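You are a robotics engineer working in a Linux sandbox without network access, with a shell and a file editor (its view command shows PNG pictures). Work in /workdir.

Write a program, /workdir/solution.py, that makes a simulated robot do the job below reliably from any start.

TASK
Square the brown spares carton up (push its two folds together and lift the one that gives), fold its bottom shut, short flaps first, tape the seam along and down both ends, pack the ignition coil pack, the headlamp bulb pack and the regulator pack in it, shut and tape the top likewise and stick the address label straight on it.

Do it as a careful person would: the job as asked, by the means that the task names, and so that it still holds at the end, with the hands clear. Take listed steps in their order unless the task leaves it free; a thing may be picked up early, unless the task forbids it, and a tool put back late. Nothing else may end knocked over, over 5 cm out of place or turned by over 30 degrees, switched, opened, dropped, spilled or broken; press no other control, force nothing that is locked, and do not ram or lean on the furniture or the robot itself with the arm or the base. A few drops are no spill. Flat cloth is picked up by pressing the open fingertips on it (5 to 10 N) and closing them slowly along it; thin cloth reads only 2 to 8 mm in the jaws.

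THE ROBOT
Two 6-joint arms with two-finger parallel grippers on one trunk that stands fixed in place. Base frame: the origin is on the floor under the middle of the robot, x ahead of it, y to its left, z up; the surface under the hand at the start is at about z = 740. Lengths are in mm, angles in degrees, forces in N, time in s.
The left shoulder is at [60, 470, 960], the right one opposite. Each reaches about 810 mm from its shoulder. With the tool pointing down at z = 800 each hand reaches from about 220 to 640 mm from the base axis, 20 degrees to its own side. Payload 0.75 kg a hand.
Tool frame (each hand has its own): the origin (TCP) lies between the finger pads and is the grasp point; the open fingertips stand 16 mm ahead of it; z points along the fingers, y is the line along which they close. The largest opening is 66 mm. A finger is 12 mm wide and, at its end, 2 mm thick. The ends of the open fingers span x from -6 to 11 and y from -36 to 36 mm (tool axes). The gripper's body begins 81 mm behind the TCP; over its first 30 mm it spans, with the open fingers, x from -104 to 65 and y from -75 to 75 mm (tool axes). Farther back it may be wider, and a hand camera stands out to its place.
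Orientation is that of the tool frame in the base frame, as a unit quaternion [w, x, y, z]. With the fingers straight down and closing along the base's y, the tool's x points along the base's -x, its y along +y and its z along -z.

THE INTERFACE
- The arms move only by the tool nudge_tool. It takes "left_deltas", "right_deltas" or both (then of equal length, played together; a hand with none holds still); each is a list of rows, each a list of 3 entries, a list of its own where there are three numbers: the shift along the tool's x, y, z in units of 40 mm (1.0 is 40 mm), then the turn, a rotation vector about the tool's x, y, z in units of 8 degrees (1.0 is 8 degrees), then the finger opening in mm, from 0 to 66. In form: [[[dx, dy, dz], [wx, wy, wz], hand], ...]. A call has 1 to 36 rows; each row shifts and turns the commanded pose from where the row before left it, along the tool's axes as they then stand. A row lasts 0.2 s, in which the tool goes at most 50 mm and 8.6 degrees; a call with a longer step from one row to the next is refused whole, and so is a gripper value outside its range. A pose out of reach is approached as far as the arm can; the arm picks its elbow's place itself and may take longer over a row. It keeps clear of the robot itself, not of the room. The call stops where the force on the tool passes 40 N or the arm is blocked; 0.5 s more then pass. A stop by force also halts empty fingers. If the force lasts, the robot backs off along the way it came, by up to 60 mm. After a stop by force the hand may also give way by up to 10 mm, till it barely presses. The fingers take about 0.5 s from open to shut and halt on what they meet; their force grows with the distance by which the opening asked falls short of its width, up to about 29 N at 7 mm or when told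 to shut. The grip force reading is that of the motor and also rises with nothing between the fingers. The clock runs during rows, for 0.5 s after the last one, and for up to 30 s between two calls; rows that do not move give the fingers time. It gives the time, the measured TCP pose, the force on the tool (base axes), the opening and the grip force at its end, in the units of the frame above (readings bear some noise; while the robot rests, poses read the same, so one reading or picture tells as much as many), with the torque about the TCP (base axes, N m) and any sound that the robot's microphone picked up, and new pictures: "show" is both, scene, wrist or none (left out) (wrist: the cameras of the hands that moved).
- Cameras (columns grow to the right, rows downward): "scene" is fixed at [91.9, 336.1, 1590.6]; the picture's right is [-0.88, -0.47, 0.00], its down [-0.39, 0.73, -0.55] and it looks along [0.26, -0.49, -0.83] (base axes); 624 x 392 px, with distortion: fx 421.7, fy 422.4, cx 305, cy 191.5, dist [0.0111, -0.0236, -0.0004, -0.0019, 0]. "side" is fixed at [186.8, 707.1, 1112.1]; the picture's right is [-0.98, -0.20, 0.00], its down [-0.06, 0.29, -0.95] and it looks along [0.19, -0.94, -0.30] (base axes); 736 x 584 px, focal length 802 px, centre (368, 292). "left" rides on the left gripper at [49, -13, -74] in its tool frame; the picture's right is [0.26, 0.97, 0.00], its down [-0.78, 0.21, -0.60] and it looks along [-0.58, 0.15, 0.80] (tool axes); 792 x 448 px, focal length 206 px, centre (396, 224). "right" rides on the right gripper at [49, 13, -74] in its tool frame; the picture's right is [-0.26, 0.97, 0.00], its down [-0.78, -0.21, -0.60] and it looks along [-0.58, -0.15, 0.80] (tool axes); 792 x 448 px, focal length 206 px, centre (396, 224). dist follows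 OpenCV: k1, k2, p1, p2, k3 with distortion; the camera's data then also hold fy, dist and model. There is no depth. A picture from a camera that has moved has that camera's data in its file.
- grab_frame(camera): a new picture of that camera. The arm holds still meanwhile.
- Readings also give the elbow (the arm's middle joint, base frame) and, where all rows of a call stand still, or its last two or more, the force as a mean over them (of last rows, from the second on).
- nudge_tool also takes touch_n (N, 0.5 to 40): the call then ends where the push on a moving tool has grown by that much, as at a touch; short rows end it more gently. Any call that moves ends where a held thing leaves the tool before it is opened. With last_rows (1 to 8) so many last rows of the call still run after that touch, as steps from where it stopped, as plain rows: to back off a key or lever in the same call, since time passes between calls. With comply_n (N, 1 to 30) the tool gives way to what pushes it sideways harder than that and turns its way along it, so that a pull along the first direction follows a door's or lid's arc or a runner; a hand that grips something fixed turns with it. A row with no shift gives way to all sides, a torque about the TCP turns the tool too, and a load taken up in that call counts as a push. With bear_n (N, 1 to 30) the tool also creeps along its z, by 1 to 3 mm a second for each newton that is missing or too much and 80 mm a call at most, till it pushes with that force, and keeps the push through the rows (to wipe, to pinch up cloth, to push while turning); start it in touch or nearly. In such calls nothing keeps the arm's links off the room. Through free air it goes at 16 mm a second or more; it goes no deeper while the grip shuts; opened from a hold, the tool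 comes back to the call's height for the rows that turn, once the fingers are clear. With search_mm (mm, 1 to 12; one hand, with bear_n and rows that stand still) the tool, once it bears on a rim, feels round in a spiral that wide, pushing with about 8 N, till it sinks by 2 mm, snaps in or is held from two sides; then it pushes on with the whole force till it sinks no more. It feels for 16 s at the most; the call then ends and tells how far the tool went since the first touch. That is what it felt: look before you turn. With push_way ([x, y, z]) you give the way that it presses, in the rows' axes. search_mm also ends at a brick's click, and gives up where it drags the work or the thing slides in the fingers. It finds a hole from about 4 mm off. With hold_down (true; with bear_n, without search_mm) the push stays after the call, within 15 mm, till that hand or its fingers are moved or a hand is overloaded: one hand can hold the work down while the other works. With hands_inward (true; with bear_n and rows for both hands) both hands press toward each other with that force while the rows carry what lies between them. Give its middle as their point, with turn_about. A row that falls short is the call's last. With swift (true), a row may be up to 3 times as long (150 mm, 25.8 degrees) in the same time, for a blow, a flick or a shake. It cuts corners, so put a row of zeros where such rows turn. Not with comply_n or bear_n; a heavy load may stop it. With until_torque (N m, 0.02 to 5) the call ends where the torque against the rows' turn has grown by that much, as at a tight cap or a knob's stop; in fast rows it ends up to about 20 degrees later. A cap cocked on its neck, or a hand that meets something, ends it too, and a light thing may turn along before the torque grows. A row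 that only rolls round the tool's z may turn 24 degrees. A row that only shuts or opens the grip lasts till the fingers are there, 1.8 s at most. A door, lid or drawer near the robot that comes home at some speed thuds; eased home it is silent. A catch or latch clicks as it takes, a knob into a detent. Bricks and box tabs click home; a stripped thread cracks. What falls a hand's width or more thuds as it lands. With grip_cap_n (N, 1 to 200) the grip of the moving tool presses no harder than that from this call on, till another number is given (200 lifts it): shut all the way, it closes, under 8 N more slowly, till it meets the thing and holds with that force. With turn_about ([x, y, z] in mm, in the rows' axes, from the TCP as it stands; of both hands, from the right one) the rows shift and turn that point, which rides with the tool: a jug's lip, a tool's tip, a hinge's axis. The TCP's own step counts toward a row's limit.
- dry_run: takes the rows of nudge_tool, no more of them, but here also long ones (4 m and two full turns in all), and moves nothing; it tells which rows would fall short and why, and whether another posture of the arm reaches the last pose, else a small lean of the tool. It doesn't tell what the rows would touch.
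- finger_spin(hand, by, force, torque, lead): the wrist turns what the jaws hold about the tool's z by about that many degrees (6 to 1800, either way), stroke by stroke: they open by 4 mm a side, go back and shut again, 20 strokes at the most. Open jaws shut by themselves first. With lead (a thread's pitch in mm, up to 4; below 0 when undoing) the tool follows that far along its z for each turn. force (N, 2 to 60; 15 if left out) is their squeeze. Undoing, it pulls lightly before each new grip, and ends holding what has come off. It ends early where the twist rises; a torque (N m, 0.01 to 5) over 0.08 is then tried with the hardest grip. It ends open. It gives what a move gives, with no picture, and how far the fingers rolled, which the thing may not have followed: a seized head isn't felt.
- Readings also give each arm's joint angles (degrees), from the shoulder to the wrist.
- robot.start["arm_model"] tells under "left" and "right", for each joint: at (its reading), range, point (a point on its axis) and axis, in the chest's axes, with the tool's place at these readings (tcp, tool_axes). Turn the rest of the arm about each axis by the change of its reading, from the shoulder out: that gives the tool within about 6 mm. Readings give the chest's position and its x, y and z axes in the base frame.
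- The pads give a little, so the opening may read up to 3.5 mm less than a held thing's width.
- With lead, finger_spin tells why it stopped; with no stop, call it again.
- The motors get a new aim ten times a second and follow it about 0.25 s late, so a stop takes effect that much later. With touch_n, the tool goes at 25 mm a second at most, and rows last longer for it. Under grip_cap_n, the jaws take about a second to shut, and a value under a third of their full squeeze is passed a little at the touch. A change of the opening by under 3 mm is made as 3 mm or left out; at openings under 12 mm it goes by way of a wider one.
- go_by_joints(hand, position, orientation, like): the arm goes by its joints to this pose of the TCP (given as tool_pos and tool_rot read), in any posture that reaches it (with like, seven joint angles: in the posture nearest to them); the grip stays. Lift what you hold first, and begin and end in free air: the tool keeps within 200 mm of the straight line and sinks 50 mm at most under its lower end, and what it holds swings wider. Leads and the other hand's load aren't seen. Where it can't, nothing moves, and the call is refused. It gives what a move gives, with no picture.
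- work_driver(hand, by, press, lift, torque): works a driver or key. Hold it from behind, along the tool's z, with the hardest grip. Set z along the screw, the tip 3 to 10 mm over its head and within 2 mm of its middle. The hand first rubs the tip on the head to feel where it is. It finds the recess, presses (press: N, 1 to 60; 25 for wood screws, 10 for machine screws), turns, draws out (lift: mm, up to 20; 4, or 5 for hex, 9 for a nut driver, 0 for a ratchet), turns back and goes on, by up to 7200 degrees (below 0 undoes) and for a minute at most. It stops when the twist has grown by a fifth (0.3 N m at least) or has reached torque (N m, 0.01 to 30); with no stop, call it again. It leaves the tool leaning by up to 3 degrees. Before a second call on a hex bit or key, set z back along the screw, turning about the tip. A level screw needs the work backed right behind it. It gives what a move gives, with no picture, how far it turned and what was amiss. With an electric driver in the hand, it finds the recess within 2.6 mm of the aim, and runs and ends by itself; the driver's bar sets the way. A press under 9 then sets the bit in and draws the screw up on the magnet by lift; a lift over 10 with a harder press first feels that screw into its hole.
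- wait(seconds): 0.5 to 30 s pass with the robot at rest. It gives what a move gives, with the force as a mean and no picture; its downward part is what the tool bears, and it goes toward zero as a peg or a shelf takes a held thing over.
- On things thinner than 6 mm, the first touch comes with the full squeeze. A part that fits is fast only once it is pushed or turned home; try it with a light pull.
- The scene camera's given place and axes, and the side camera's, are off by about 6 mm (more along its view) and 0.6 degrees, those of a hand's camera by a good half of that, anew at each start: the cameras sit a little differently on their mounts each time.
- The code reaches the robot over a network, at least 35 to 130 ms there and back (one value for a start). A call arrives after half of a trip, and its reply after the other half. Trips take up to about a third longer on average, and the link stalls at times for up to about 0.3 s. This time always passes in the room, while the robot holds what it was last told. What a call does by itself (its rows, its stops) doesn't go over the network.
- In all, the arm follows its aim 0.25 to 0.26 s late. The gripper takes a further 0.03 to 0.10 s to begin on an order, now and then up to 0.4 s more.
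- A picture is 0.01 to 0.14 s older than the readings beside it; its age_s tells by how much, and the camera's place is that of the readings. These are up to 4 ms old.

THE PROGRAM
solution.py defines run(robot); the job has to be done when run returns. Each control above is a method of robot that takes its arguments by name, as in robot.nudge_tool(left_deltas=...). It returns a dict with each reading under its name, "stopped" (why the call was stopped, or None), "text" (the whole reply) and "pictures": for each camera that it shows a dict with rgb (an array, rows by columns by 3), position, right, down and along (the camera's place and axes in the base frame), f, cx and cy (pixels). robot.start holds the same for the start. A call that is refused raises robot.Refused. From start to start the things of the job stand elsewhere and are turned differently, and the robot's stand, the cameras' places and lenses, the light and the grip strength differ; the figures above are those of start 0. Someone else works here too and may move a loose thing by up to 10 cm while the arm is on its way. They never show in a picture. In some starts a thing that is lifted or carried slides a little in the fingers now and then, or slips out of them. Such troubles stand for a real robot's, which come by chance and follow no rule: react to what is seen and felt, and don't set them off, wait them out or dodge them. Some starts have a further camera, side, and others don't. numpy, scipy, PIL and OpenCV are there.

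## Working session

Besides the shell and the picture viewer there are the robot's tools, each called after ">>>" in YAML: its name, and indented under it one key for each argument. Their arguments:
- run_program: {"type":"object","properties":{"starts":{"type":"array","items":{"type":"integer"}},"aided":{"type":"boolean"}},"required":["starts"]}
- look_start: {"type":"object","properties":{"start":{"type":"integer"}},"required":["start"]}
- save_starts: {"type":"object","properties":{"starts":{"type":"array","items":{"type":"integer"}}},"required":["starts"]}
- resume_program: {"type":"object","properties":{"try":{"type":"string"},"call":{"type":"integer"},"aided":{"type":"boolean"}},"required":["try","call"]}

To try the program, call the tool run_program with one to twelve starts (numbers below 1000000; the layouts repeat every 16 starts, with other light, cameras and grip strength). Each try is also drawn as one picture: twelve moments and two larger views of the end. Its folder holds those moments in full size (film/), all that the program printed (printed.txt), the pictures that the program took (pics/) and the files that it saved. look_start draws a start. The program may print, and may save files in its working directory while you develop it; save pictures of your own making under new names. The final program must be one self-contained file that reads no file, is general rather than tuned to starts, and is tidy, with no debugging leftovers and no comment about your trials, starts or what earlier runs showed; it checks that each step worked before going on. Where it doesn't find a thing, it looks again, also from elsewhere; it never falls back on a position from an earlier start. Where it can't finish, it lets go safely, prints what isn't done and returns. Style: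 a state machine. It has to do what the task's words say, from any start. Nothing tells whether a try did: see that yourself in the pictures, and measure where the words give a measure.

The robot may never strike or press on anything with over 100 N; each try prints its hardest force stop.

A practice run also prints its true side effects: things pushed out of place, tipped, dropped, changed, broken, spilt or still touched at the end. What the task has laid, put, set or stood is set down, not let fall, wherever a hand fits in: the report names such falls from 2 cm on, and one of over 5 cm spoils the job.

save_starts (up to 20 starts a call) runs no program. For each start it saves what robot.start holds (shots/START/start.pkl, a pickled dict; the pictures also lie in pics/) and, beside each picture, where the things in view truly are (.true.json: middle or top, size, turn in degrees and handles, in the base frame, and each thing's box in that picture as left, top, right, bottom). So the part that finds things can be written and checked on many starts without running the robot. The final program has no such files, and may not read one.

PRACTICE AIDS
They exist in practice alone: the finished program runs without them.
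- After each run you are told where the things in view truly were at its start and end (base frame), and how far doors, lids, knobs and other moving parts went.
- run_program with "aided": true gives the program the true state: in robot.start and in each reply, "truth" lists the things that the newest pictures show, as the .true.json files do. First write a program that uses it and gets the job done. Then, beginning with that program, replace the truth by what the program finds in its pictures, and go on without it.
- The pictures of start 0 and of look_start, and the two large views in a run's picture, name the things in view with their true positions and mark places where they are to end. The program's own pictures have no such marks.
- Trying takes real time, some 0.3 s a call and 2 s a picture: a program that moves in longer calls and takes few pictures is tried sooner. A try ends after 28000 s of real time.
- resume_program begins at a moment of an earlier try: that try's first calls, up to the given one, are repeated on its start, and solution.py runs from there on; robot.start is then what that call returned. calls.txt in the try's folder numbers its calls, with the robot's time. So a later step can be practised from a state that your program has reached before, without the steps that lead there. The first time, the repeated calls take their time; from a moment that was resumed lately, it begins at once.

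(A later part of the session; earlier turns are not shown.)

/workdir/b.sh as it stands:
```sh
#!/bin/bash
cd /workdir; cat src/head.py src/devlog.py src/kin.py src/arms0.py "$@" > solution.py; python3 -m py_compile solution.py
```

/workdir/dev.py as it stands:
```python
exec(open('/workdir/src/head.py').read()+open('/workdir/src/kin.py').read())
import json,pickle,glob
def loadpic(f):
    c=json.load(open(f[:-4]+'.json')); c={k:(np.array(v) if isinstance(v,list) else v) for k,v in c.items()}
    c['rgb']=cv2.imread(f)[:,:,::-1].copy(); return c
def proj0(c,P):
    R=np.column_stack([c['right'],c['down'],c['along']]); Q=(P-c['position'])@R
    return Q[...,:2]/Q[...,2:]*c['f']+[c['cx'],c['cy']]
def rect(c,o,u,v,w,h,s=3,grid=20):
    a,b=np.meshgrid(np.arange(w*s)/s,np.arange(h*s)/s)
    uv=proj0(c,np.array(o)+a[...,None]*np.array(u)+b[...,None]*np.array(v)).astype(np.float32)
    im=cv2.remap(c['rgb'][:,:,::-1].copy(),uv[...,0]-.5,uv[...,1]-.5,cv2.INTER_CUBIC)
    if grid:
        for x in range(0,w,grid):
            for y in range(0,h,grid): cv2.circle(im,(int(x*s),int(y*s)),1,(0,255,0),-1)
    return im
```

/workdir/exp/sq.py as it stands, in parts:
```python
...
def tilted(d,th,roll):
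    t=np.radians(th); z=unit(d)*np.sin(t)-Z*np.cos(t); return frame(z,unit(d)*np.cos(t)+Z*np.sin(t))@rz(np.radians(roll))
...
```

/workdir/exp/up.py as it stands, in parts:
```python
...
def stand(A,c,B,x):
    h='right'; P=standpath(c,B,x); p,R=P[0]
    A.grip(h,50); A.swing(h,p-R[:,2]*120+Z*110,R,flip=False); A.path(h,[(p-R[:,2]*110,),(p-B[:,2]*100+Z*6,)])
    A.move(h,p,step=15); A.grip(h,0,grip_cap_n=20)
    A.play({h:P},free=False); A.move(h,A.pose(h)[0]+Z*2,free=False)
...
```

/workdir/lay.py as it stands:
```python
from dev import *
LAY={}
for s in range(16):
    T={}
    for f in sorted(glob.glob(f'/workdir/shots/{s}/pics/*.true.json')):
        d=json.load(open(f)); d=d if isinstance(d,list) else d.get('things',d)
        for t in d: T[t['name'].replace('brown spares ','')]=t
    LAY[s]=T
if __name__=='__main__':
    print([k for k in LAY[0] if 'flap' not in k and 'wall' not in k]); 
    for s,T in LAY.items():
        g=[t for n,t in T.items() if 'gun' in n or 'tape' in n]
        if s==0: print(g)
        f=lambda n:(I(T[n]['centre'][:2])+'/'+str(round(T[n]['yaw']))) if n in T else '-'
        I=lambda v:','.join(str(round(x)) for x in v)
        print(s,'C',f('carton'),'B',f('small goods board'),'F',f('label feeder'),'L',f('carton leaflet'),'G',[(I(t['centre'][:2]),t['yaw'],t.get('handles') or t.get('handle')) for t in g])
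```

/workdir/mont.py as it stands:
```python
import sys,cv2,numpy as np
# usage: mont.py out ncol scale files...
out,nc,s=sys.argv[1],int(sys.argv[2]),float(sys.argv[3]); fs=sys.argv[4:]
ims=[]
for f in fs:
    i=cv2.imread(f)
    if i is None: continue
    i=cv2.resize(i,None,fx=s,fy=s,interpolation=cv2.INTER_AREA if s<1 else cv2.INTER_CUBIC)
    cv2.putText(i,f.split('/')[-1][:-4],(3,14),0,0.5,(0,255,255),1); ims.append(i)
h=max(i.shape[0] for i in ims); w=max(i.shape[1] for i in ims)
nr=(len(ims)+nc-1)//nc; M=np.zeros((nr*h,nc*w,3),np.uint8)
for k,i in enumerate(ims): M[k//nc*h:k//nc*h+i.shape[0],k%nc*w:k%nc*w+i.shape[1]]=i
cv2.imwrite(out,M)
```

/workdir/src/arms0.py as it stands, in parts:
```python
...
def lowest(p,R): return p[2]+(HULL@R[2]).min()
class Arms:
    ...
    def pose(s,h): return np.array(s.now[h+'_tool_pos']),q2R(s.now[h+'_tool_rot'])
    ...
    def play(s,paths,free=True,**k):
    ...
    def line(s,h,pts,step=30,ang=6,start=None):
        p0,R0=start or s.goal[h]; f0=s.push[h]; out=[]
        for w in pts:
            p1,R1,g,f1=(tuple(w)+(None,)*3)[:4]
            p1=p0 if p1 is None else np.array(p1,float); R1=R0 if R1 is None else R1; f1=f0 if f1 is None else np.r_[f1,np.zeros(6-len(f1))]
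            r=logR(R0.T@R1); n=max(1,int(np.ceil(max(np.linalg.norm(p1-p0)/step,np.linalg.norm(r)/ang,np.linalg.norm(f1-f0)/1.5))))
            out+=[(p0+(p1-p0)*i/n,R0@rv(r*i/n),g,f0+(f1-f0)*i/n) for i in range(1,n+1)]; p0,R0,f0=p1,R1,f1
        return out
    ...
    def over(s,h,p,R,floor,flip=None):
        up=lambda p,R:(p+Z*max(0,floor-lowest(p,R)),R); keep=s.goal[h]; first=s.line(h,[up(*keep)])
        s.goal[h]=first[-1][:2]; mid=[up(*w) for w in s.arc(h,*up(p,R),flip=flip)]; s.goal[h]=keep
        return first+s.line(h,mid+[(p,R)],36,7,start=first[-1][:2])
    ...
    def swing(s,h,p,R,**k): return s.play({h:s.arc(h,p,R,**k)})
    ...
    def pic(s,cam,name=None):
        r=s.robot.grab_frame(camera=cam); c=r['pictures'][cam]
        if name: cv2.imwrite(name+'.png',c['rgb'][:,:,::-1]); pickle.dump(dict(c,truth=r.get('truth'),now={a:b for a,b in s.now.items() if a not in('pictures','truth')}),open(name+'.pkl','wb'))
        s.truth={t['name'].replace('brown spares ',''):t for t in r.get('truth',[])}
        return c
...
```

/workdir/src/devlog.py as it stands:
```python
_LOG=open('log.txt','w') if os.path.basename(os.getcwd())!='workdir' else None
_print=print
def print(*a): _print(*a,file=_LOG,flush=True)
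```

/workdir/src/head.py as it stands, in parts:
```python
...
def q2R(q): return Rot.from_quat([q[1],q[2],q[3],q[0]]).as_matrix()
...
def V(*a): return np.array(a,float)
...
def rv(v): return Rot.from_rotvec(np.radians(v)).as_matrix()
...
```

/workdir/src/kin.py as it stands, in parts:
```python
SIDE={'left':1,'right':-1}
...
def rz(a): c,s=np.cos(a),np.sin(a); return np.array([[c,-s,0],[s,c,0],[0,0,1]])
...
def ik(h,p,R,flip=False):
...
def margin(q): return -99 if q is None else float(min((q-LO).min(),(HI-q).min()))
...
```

View /workdir/v/m.png

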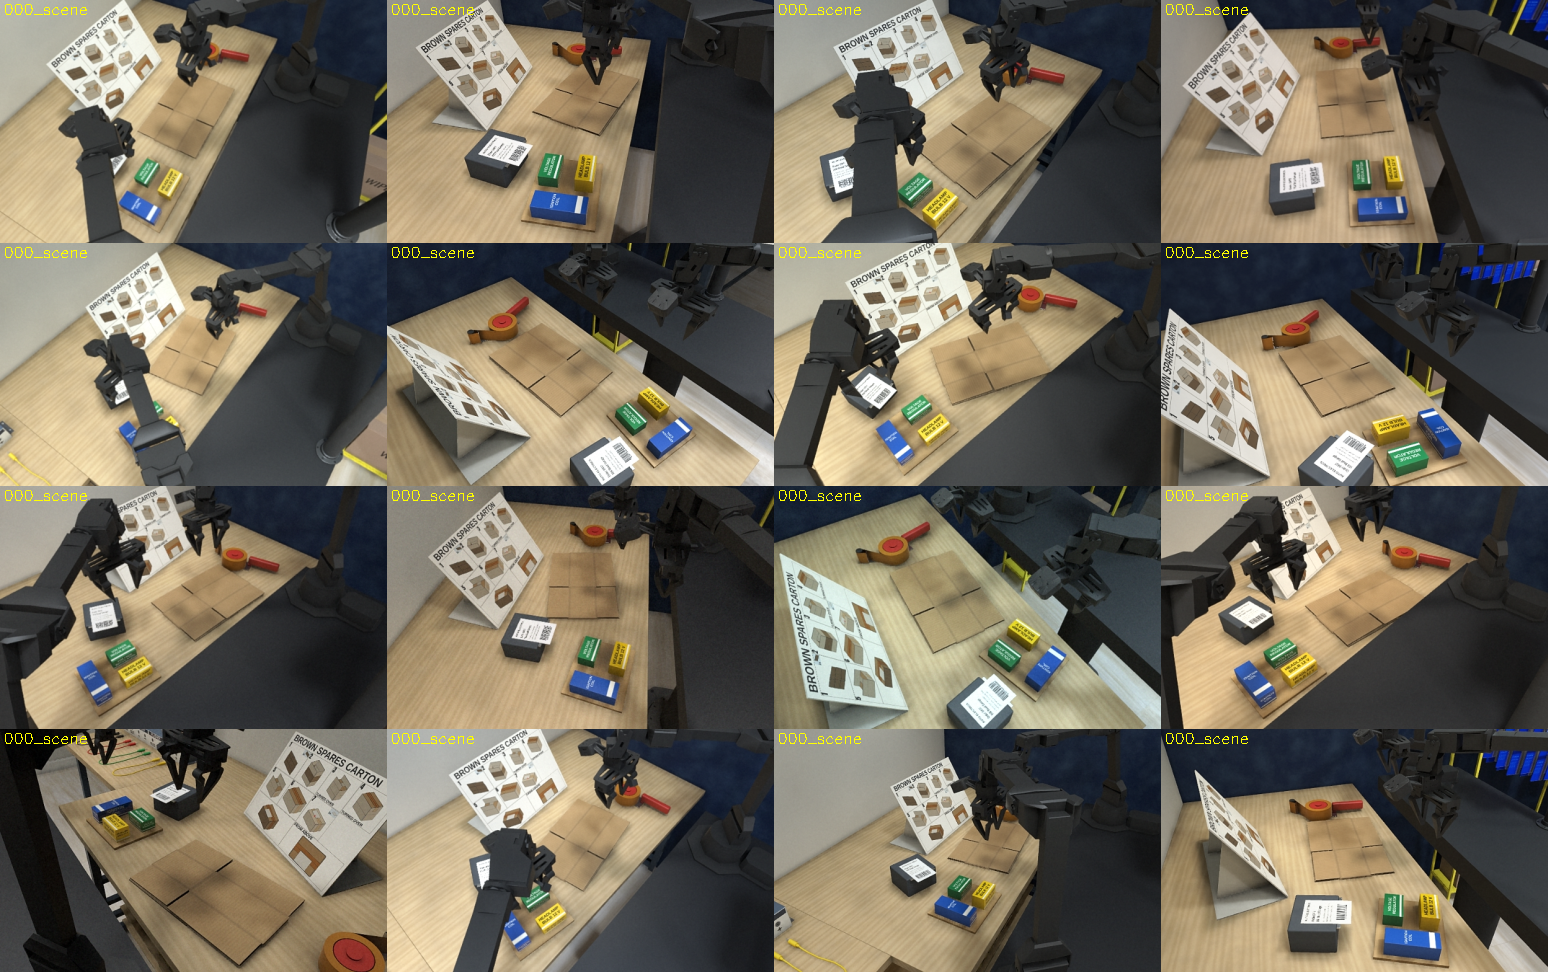

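```bash
cd /workdir && cat > top.py <<'E'
from lay import *
ims=[]
for s in range(16):
    c=loadpic(sorted(glob.glob(f'shots/{s}/pics/*scene.png'))[0])
    im=rect(c,(750,400,740),(0,-1,0),(-1,0,0),1150,600,1,0); P=lambda x,y:(int(400-y),int(750-x))
    for x in (200,250,300,600): cv2.line(im,P(x,400),P(x,-750),(0,255,255),1)
    cv2.polylines(im,[np.array([P(*(V(385,-165,0)+rz(np.radians(50))@V(a*78,b*113,0))[:2]) for a,b in((1,1),(1,-1),(-1,-1),(-1,1))])],True,(0,0,255),3)
    im=cv2.resize(im,None,fx=.36,fy=.36,interpolation=cv2.INTER_AREA); cv2.putText(im,str(s),(3,14),0,.5,(255,0,0),2); ims.append(im)
cv2.imwrite('v/m.png',np.vstack([np.hstack(ims[i:i+4]) for i in range(0,16,4)]))
E
python3 top.py
```

```text
(no output)
```

View /workdir/v/m.png

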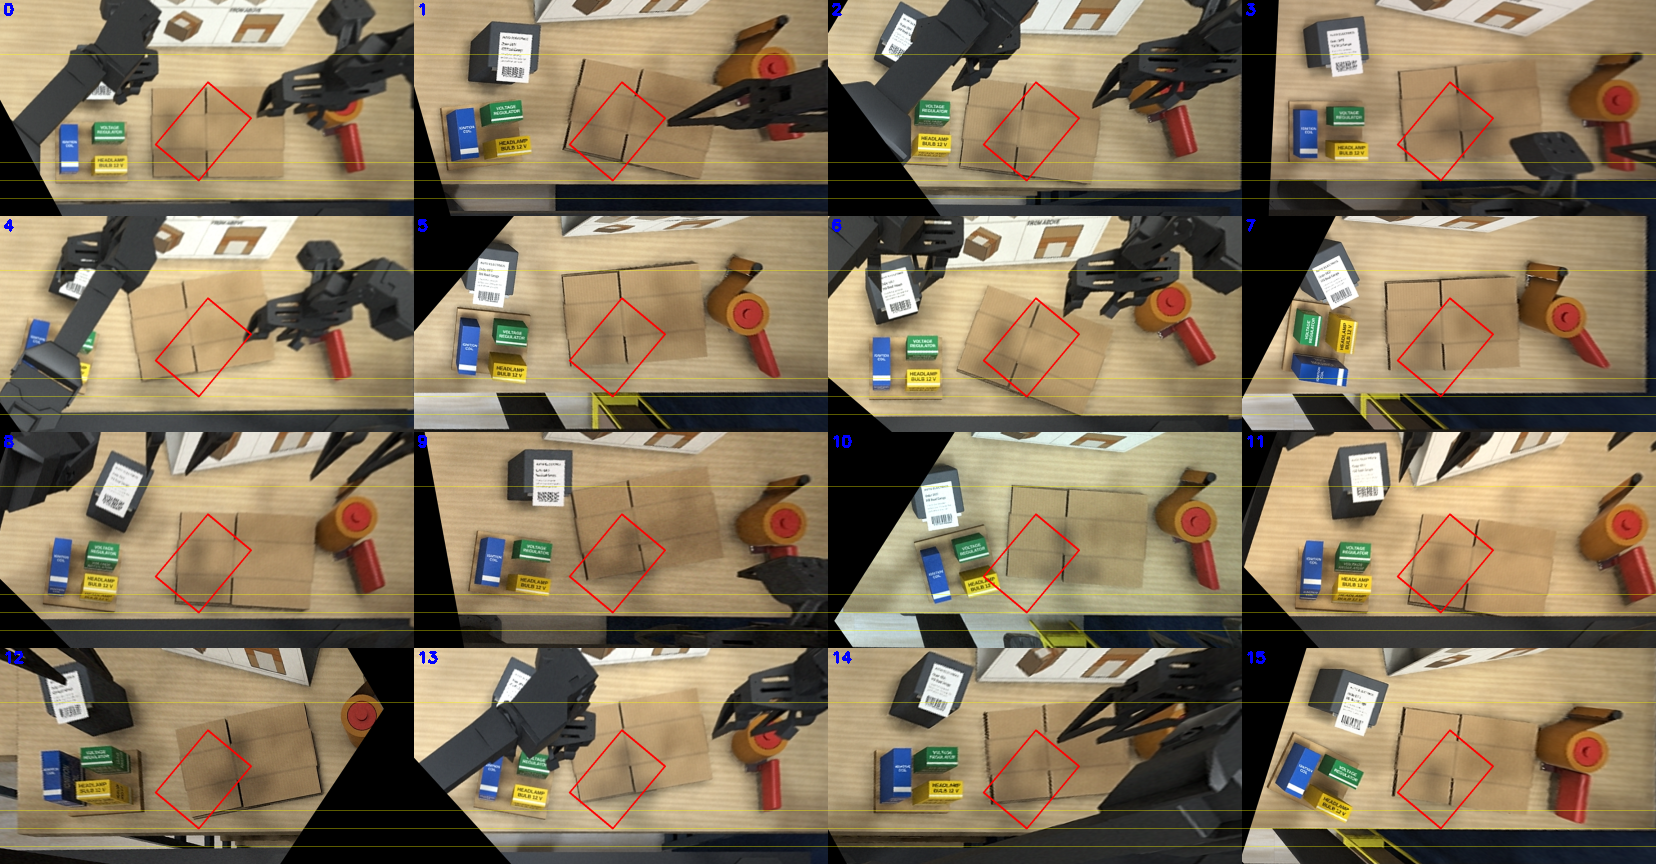

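```bash
cd /workdir
cat chk.py | head -40; python3 -c "
import json,glob
for f in glob.glob('shots/1/pics/*left*json'): print(f,open(f).read()[:1500])"
```

```text
from dev import *
O=np.zeros(3)
exec(open('exp/tu.py').read())
u=-Y;f=X
for c,b in((V(360,-249,818),-45),(V(370,-225,880),0),(V(380,-200,894),45)):
    r=f*np.sin(np.radians(b))+Z*np.cos(np.radians(b))
    for h,s in SIDE.items():
        w=palm(c-u*s*113,u*s,r); print(b,h,ik(h,*w[:2]),ik(h,*w[:2],True))
shots/1/pics/000_left.json {"position": [281.9, 115.8, 1120.5], "right": [-0.2512, 0.9677, 0.02], "down": [0.7844, 0.1914, 0.5898], "along": [0.567, 0.1639, -0.8072], "f": 206.5, "cx": 396.0, "cy": 224.0, "age_s": 0.018}
shots/1/pics/000_left.true.json {"time_s": 0.0, "things": [{"name": "brown spares carton", "centre": [440.0, -147.0, 742.0], "size": [220.0, 101.0, 4.0], "yaw": -103.0, "tilt": 0, "foot_top_z": [740.0, 743.0], "box": [192, 76, 301, 169]}, {"name": "ignition coil pack", "centre": [372.0, 278.0, 770.0], "size": [45.0, 125.0, 42.0], "yaw": -84.0, "tilt": 0, "foot_top_z": [749.0, 791.0], "box": [451, 117, 512, 199]}, {"name": "brown spares carton inside", "top": [397.0, -137.0, 818.0], "size": [208.0, 138.0], "yaw": -103.0}, {"name": "headlamp bulb pack", "centre": [339.0, 166.0, 771.0], "size": [85.0, 45.0, 45.0], "yaw": -84.0, "tilt": 0, "foot_top_z": [749.0, 794.0], "box": [394, 98, 458, 146]}, {"name": "regulator pack", "centre": [429.0, 176.0, 767.0], "size": [80.0, 50.0, 36.0], "yaw": -84.0, "tilt": 0, "foot_top_z": [749.0, 785.0], "box": [387, 154, 437, 194]}, {"name": "address label", "centre": [546.0, 183.0, 815.0], "size": [76.0, 114.0, 0.0], "yaw": -94.0, "tilt": 0, "foot_top_z": [814.0, 816.0], "box": [371, 210, 426, 260]}, {"name": "brown spares carton left bottom flap", "centre": [365.0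, -93.0, 748.0], "handles": [[331.0, -110.0, 749.0]], "moves": "turns", "axis": [-0.22, -0.97, 0.03], "pivot": [403.0, -102.0, 748.0], "now": 0.0, "shut_open": [90.0, 0.0], "box": [193, 21, 309, 132]}, {"name": "brown spares carton front bottom flap", "centre": [354.0, -127.0, 742.0], "handles": [[333.0, -85.0, 742.0]], "moves": "turns", "axis": [0.22, 0.98, 0.0], "pivot": [391.0, -135.0, 742.0], "now": 0.0, "shut_o
```

```bash
cd /workdir && cat > exp/e1.py <<'E'
def run(robot):
    A=Arms(robot); A.verbose=False; rng=np.random.default_rng(1); A.pic('scene','s0')
    def rand(h):
        s=SIDE[h]; rad=-63 if s>0 else 42
        while True:
            p=V(rng.uniform(280,480),rng.uniform(-150,200) if s>0 else rng.uniform(-420,-100),rng.uniform(880,1000))
            az=np.radians(rad+rng.uniform(-40,40)*1 if s>0 else rad+rng.uniform(-30,100)); R=tilted(V(np.cos(az),np.sin(az),0),rng.uniform(5,58),180+rng.uniform(-70,70))
            if margin(ik(h,p,R))>8 and lowest(p,R)>860 and ik(h,p,R)[4]>12: return p,R
    for h in SIDE:
        home=A.pose(h); o='right' if h=='left' else 'left'
        A.swing(o,V(330,SIDE[o]*430,1080),tilted(X,20,180),flip=False)
        for i in range(14):
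            A.play({h:A.over(h,*rand(h),855,flip=False)}); A.pic(h,f'{h}{i}')
        A.swing(h,V(330,SIDE[h]*430,1080),tilted(X,20,180),flip=False); A.pic(h,f'{h}14')
    A.pic('scene','s1')
E
./b.sh exp/sq.py exp/e1.py
```

```text
(no output)
```

>>> run_program:
  starts: [0,5,10]
  aided: true

```text
start 0: the program ran to its end; ended at 103 s after 64 calls; force stops 0; side effects: none; picture: runs/060_start0/film.png
truly, at the start (base frame, mm): brown spares carton middle [387.0, -150.0, 742.0], turned -90.0 degrees; ignition coil pack middle [332.0, 198.0, 770.0], turned -90.0 degrees; brown spares carton inside top [342.0, -150.0, 818.0], turned -90.0 degrees; headlamp bulb pack middle [287.0, 90.0, 771.0], turned -90.0 degrees; regulator pack middle [377.0, 90.0, 767.0], turned -90.0 degrees; address label middle [506.0, 120.0, 815.0], turned -90.0 degrees; small goods board middle [332.0, 130.0, 744.0], turned -90.0 degrees; label feeder middle [532.0, 120.0, 777.0], turned -90.0 degrees; brown spares carton left bottom flap middle [302.0, -115.0, 748.0], turned to 0.0 degrees (shut 90.0, open 0.0); brown spares carton front bottom flap middle [298.0, -150.0, 742.0], turned to 0.0 degrees (shut 90.0, open 0.0); brown spares carton left wall middle [387.0, -115.0, 748.0], turned to 2.0 degrees (shut 90.0, open 0.0); brown spares carton left top flap middle [472.0, -115.0, 748.0], turned to 0.0 degrees (shut 90.0, open 0.0); brown spares carton back bottom flap middle [298.0, -300.0, 751.0], turned to 0.0 degrees (shut 90.0, open 0.0); brown spares carton back wall middle [387.0, -300.0, 751.0], turned to 178.0 degrees (shut 90.0, open 0.0); brown spares carton front top flap middle [476.0, -150.0, 742.0], turned to 0.0 degrees (shut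 90.0, open 0.0); brown spares carton back top flap middle [476.0, -300.0, 751.0], turned to 0.0 degrees (shut 90.0, open 0.0)
truly, at the end (base frame, mm): brown spares carton middle [387.0, -150.0, 742.0], turned -90.0 degrees; ignition coil pack middle [332.0, 198.0, 770.0], turned -90.0 degrees; brown spares carton inside top [342.0, -150.0, 818.0], turned -90.0 degrees; headlamp bulb pack middle [287.0, 90.0, 771.0], turned -90.0 degrees; regulator pack middle [377.0, 90.0, 767.0], turned -90.0 degrees; address label middle [506.0, 120.0, 815.0], turned -90.0 degrees; red tape gun middle [417.0, -550.0, 769.0], turned 10.0 degrees; brown spares carton back bottom flap middle [298.0, -300.0, 751.0], turned to 0.0 degrees (shut 90.0, open 0.0); brown spares carton back wall middle [387.0, -300.0, 751.0], turned to 178.0 degrees (shut 90.0, open 0.0); brown spares carton back top flap middle [476.0, -300.0, 751.0], turned to 0.0 degrees (shut 90.0, open 0.0); yellow patch lead middle [556.0, 540.0, 742.0]; small goods board middle [332.0, 130.0, 744.0], turned -90.0 degrees; brown spares carton front bottom flap middle [298.0, -150.0, 742.0], turned to 0.0 degrees (shut 90.0, open 0.0)
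truly, parts that move: brown spares carton left bottom flap turns from 90 (shut) to 0 (open) degrees: 0 at the start, 0 to 0 on the way, 0 at the end; brown spares carton front bottom flap turns from 90 (shut) to 0 (open) degrees: 0 at the start, 0 to 0 on the way, 0 at the end; brown spares carton left wall turns from 90 (shut) to 0 (open) degrees: 2 at the start, 2 to 2 on the way, 2 at the end; brown spares carton left top flap turns from 90 (shut) to 0 (open) degrees: 0 at the start, 0 to 0 on the way, 0 at the end; brown spares carton back bottom flap turns from 90 (shut) to 0 (open) degrees: 0 at the start, 0 to 0 on the way, 0 at the end; brown spares carton back wall turns from 90 (shut) to 0 (open) degrees: 178 at the start, 178 to 178 on the way, 178 at the end; brown spares carton front top flap turns from 90 (shut) to 0 (open) degrees: 0 at the start, 0 to 0 on the way, 0 at the end; brown spares carton back top flap turns from 90 (shut) to 0 (open) degrees: 0 at the start, 0 to 0 on the way, 0 at the end

start 5: the program ran to its end; ended at 106 s after 64 calls; force stops 0; side effects: none; picture: runs/060_start5/film.png
truly, at the start (base frame, mm): brown spares carton middle [457.0, -121.0, 742.0], turned -85.0 degrees; ignition coil pack middle [398.0, 261.0, 770.0], turned -96.0 degrees; brown spares carton inside top [413.0, -125.0, 818.0], turned -85.0 degrees; headlamp bulb pack middle [342.0, 158.0, 771.0], turned -96.0 degrees; regulator pack middle [431.0, 149.0, 767.0], turned -96.0 degrees; address label middle [582.0, 211.0, 815.0], turned -98.0 degrees; brown spares carton left bottom flap middle [369.0, -94.0, 748.0], turned to 0.0 degrees (shut 90.0, open 0.0); brown spares carton front bottom flap middle [369.0, -129.0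, 742.0], turned to 0.0 degrees (shut 90.0, open 0.0); brown spares carton back bottom flap middle [382.0, -279.0, 751.0], turned to 0.0 degrees (shut 90.0, open 0.0); brown spares carton left wall middle [454.0, -86.0, 748.0], turned to 2.0 degrees (shut 90.0, open 0.0); small goods board middle [391.0, 193.0, 744.0], turned -96.0 degrees; brown spares carton back wall middle [471.0, -271.0, 751.0], turned to 178.0 degrees (shut 90.0, open 0.0); brown spares carton left top flap middle [539.0, -79.0, 748.0], turned to 0.0 degrees (shut 90.0, open 0.0); brown spares carton front top flap middle [546.0, -113.0, 742.0], turned to 0.0 degrees (shut 90.0, open 0.0); brown spares carton back top flap middle [559.0, -262.0, 751.0], turned to 0.0 degrees (shut 90.0, open 0.0); label feeder middle [608.0, 207.0, 777.0], turned -98.0 degrees
truly, at the end (base frame, mm): brown spares carton middle [457.0, -121.0, 742.0], turned -85.0 degrees; ignition coil pack middle [398.0, 261.0, 770.0], turned -96.0 degrees; brown spares carton inside top [413.0, -125.0, 818.0], turned -85.0 degrees; headlamp bulb pack middle [342.0, 158.0, 771.0], turned -96.0 degrees; regulator pack middle [431.0, 149.0, 767.0], turned -96.0 degrees; address label middle [582.0, 211.0, 815.0], turned -98.0 degrees; red tape gun middle [459.0, -469.0, 769.0], turned 19.0 degrees; brown spares carton back bottom flap middle [382.0, -279.0, 751.0], turned to 0.0 degrees (shut 90.0, open 0.0); brown spares carton back wall middle [471.0, -271.0, 751.0], turned to 178.0 degrees (shut 90.0, open 0.0); small goods board middle [391.0, 193.0, 744.0], turned -96.0 degrees; brown spares carton back top flap middle [559.0, -262.0, 751.0], turned to 0.0 degrees (shut 90.0, open 0.0)
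truly, parts that move: brown spares carton left bottom flap turns from 90 (shut) to 0 (open) degrees: 0 at the start, 0 to 0 on the way, 0 at the end; brown spares carton front bottom flap turns from 90 (shut) to 0 (open) degrees: 0 at the start, 0 to 0 on the way, 0 at the end; brown spares carton back bottom flap turns from 90 (shut) to 0 (open) degrees: 0 at the start, 0 to 0 on the way, 0 at the end; brown spares carton left wall turns from 90 (shut) to 0 (open) degrees: 2 at the start, 2 to 2 on the way, 2 at the end; brown spares carton back wall turns from 90 (shut) to 0 (open) degrees: 178 at the start, 178 to 178 on the way, 178 at the end; brown spares carton left top flap turns from 90 (shut) to 0 (open) degrees: 0 at the start, 0 to 0 on the way, 0 at the end; brown spares carton front top flap turns from 90 (shut) to 0 (open) degrees: 0 at the start, 0 to 0 on the way, 0 at the end; brown spares carton back top flap turns from 90 (shut) to 0 (open) degrees: 0 at the start, 0 to 0 on the way, 0 at the end

start 10: the program ran to its end; ended at 105 s after 64 calls; force stops 0; side effects: none; picture: runs/060_start10/film.png
truly, at the start (base frame, mm): brown spares carton middle [472.0, -208.0, 742.0], turned -94.0 degrees; ignition coil pack middle [372.0, 110.0, 770.0], turned -75.0 degrees; brown spares carton inside top [428.0, -205.0, 818.0], turned -94.0 degrees; headlamp bulb pack middle [356.0, -6.0, 771.0], turned -75.0 degrees; regulator pack middle [443.0, 17.0, 767.0], turned -75.0 degrees; address label middle [567.0, 110.0, 815.0], turned -80.0 degrees; brown spares carton back bottom flap middle [374.0, -352.0, 751.0], turned to 0.0 degrees (shut 90.0, open 0.0); small goods board middle [389.0, 44.0, 744.0], turned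 -75.0 degrees; brown spares carton front bottom flap middle [384.0, -202.0, 742.0], turned to 0.0 degrees (shut 90.0, open 0.0); brown spares carton back wall middle [463.0, -358.0, 751.0], turned to 178.0 degrees (shut 90.0, open 0.0); brown spares carton left bottom flap middle [390.0, -168.0, 748.0], turned to 0.0 degrees (shut 90.0, open 0.0); brown spares carton left wall middle [475.0, -173.0, 748.0], turned to 2.0 degrees (shut 90.0, open 0.0); brown spares carton back top flap middle [551.0, -364.0, 751.0], turned to 0.0 degrees (shut 90.0, open 0.0); brown spares carton front top flap middle [561.0, -214.0, 742.0], turned to 0.0 degrees (shut 90.0, open 0.0); brown spares carton left top flap middle [559.0, -179.0, 748.0], turned to 0.0 degrees (shut 90.0, open 0.0); label feeder middle [593.0, 115.0, 777.0], turned -80.0 degrees
truly, at the end (base frame, mm): brown spares carton middle [472.0, -208.0, 742.0], turned -94.0 degrees; ignition coil pack middle [372.0, 110.0, 770.0], turned -75.0 degrees; brown spares carton inside top [428.0, -205.0, 818.0], turned -94.0 degrees; headlamp bulb pack middle [356.0, -6.0, 771.0], turned -75.0 degrees; regulator pack middle [443.0, 17.0, 767.0], turned -75.0 degrees; address label middle [567.0, 110.0, 815.0], turned -80.0 degrees; brown spares carton back bottom flap middle [374.0, -352.0, 751.0], turned to 0.0 degrees (shut 90.0, open 0.0); brown spares carton back wall middle [463.0, -358.0, 751.0], turned to 178.0 degrees (shut 90.0, open 0.0); red tape gun middle [489.0, -569.0, 769.0], turned 11.0 degrees; brown spares carton back top flap middle [551.0, -364.0, 751.0], turned to 0.0 degrees (shut 90.0, open 0.0); brown spares carton front bottom flap middle [384.0, -202.0, 742.0], turned to 0.0 degrees (shut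 90.0, open 0.0); brown spares carton left bottom flap middle [390.0, -168.0, 748.0], turned to 0.0 degrees (shut 90.0, open 0.0); yellow patch lead middle [606.0, 490.0, 742.0]
truly, parts that move: brown spares carton back bottom flap turns from 90 (shut) to 0 (open) degrees: 0 at the start, 0 to 0 on the way, 0 at the end; brown spares carton front bottom flap turns from 90 (shut) to 0 (open) degrees: 0 at the start, 0 to 0 on the way, 0 at the end; brown spares carton back wall turns from 90 (shut) to 0 (open) degrees: 178 at the start, 178 to 178 on the way, 178 at the end; brown spares carton left bottom flap turns from 90 (shut) to 0 (open) degrees: 0 at the start, 0 to 0 on the way, 0 at the end; brown spares carton left wall turns from 90 (shut) to 0 (open) degrees: 2 at the start, 2 to 2 on the way, 2 at the end; brown spares carton back top flap turns from 90 (shut) to 0 (open) degrees: 0 at the start, 0 to 0 on the way, 0 at the end; brown spares carton front top flap turns from 90 (shut) to 0 (open) degrees: 0 at the start, 0 to 0 on the way, 0 at the end; brown spares carton left top flap turns from 90 (shut) to 0 (open) degrees: 0 at the start, 0 to 0 on the way, 0 at the end
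```

```bash
cd /workdir && cat > cal.py <<'E'
from dev import *
import itertools
CO=np.array(list(itertools.product((-.5,.5),repeat=3)))
def obs(c):
    out=[]
    for t in c['truth']:
        if 'size' in t and len(t['size'])==3 and 'box' in t and t.get('yaw') is not None and 'lead' not in t['name'] and 'gun' not in t['name'] and 'feeder' not in t['name']:
            out.append((V(*t['centre'])+(CO*t['size'])@rz(np.radians(t['yaw'])).T,np.array(t['box'],float),t['name']))
    return out
def cam(c): return np.array(c['position']),np.column_stack([c['right'],c['down'],c['along']])
def res(c,O,p,R):
    r=[]
    for P,b,n in O:
        Q=(P-p)@R
        if Q[:,2].min()<20: r+= [0]*4; continue
        uv=Q[:,:2]/Q[:,2:]*c['f']+[c['cx'],c['cy']]; e=np.r_[uv.min(0),uv.max(0)]-b
        e[(b<=1)|(b>=V(790,446,790,446))]=0; r+=list(e)
    return np.array(r)
if __name__=='__main__':
  for s in (0,5,10):
    for h in SIDE:
        print(s,h)
        for i in range(15):
            c=pickle.load(open(f'runs/060_start{s}/{h}{i}.pkl','rb')); O=obs(c); p,R=cam(c)
            if len(O)<4: continue
            tp=np.array(c['now'][h+'_tool_pos']); T=q2R(c['now'][h+'_tool_rot'])
            def f(x): D=T@rv(x[3:])@T.T; return np.r_[res(c,O,tp+x[:3]+D@(p-tp),D@R),x[:3]/50]
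            r=least_squares(f,np.zeros(6),loss='soft_l1'); print('  ',len(O),np.round(np.sqrt(np.mean(r.fun**2)),1),'dp',r.x[:3],'dr(tool)',r.x[3:],'q',np.round(np.delete(c['now'][h+'_joint angles'],2)).astype(int))
E
python3 cal.py
```

```text
0 left
0 right
5 left
5 right
10 left
10 right
```

```bash
cd /workdir && python3 -c "
import pickle
c=pickle.load(open('runs/060_start0/left3.pkl','rb'))
print(c.keys()); print(c['truth'][:3])"; ls runs/060_start0/pics | head; cat runs/060_start0/pics/*left.json | head -c 600
```

```text
dict_keys(['position', 'right', 'down', 'along', 'f', 'cx', 'cy', 'age_s', 'rgb', 'truth', 'now'])
[{'name': 'brown spares carton', 'centre': [387.0, -150.0, 742.0], 'size': [220.0, 101.0, 4.0], 'yaw': -90.0, 'tilt': 0, 'foot_top_z': [740.0, 743.0]}, {'name': 'ignition coil pack', 'centre': [332.0, 198.0, 770.0], 'size': [45.0, 125.0, 42.0], 'yaw': -90.0, 'tilt': 0, 'foot_top_z': [749.0, 791.0]}, {'name': 'brown spares carton inside', 'top': [342.0, -150.0, 818.0], 'size': [208.0, 138.0], 'yaw': -90.0}]
000_left.json
000_left.png
000_right.json
000_right.png
000_scene.json
000_scene.png
000_side.json
000_side.png
001_scene.json
001_scene.png
{"position": [334.1, 156.0, 1057.3], "right": [-0.2517, 0.9676, 0.0196], "down": [0.785, 0.1923, 0.5888], "along": [0.5659, 0.1636, -0.8081], "f": 206.5, "cx": 396.0, "cy": 224.0, "age_s": 0.076}{"position": [308.6, 193.0, 948.9], "right": [0.0628, 0.9862, -0.1533], "down": [0.5573, 0.0927, 0.8251], "along": [0.828, -0.1372, -0.5436], "f": 206.5, "cx": 396.0, "cy": 224.0, "age_s": 0.099}{"position": [458.0, 81.8, 962.1], "right": [0.9905, -0.0672, -0.1201], "down": [0.1084, -0.1568, 0.9816], "along": [-0.0848, -0.9854, -0.1481], "f": 206.5, "cx": 396.0, "cy": 224.0, "age_s": 0.102}{"position":
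```

```bash
cd /workdir && python3 mont.py v/m.png 3 0.66 runs/060_start0/left2.png runs/060_start0/left5.png runs/060_start0/right3.png runs/060_start5/left2.png runs/060_start5/right5.png runs/060_start5/right8.png runs/060_start10/left4.png runs/060_start10/right6.png runs/060_start10/right14.png
```

```text
(no output)
```

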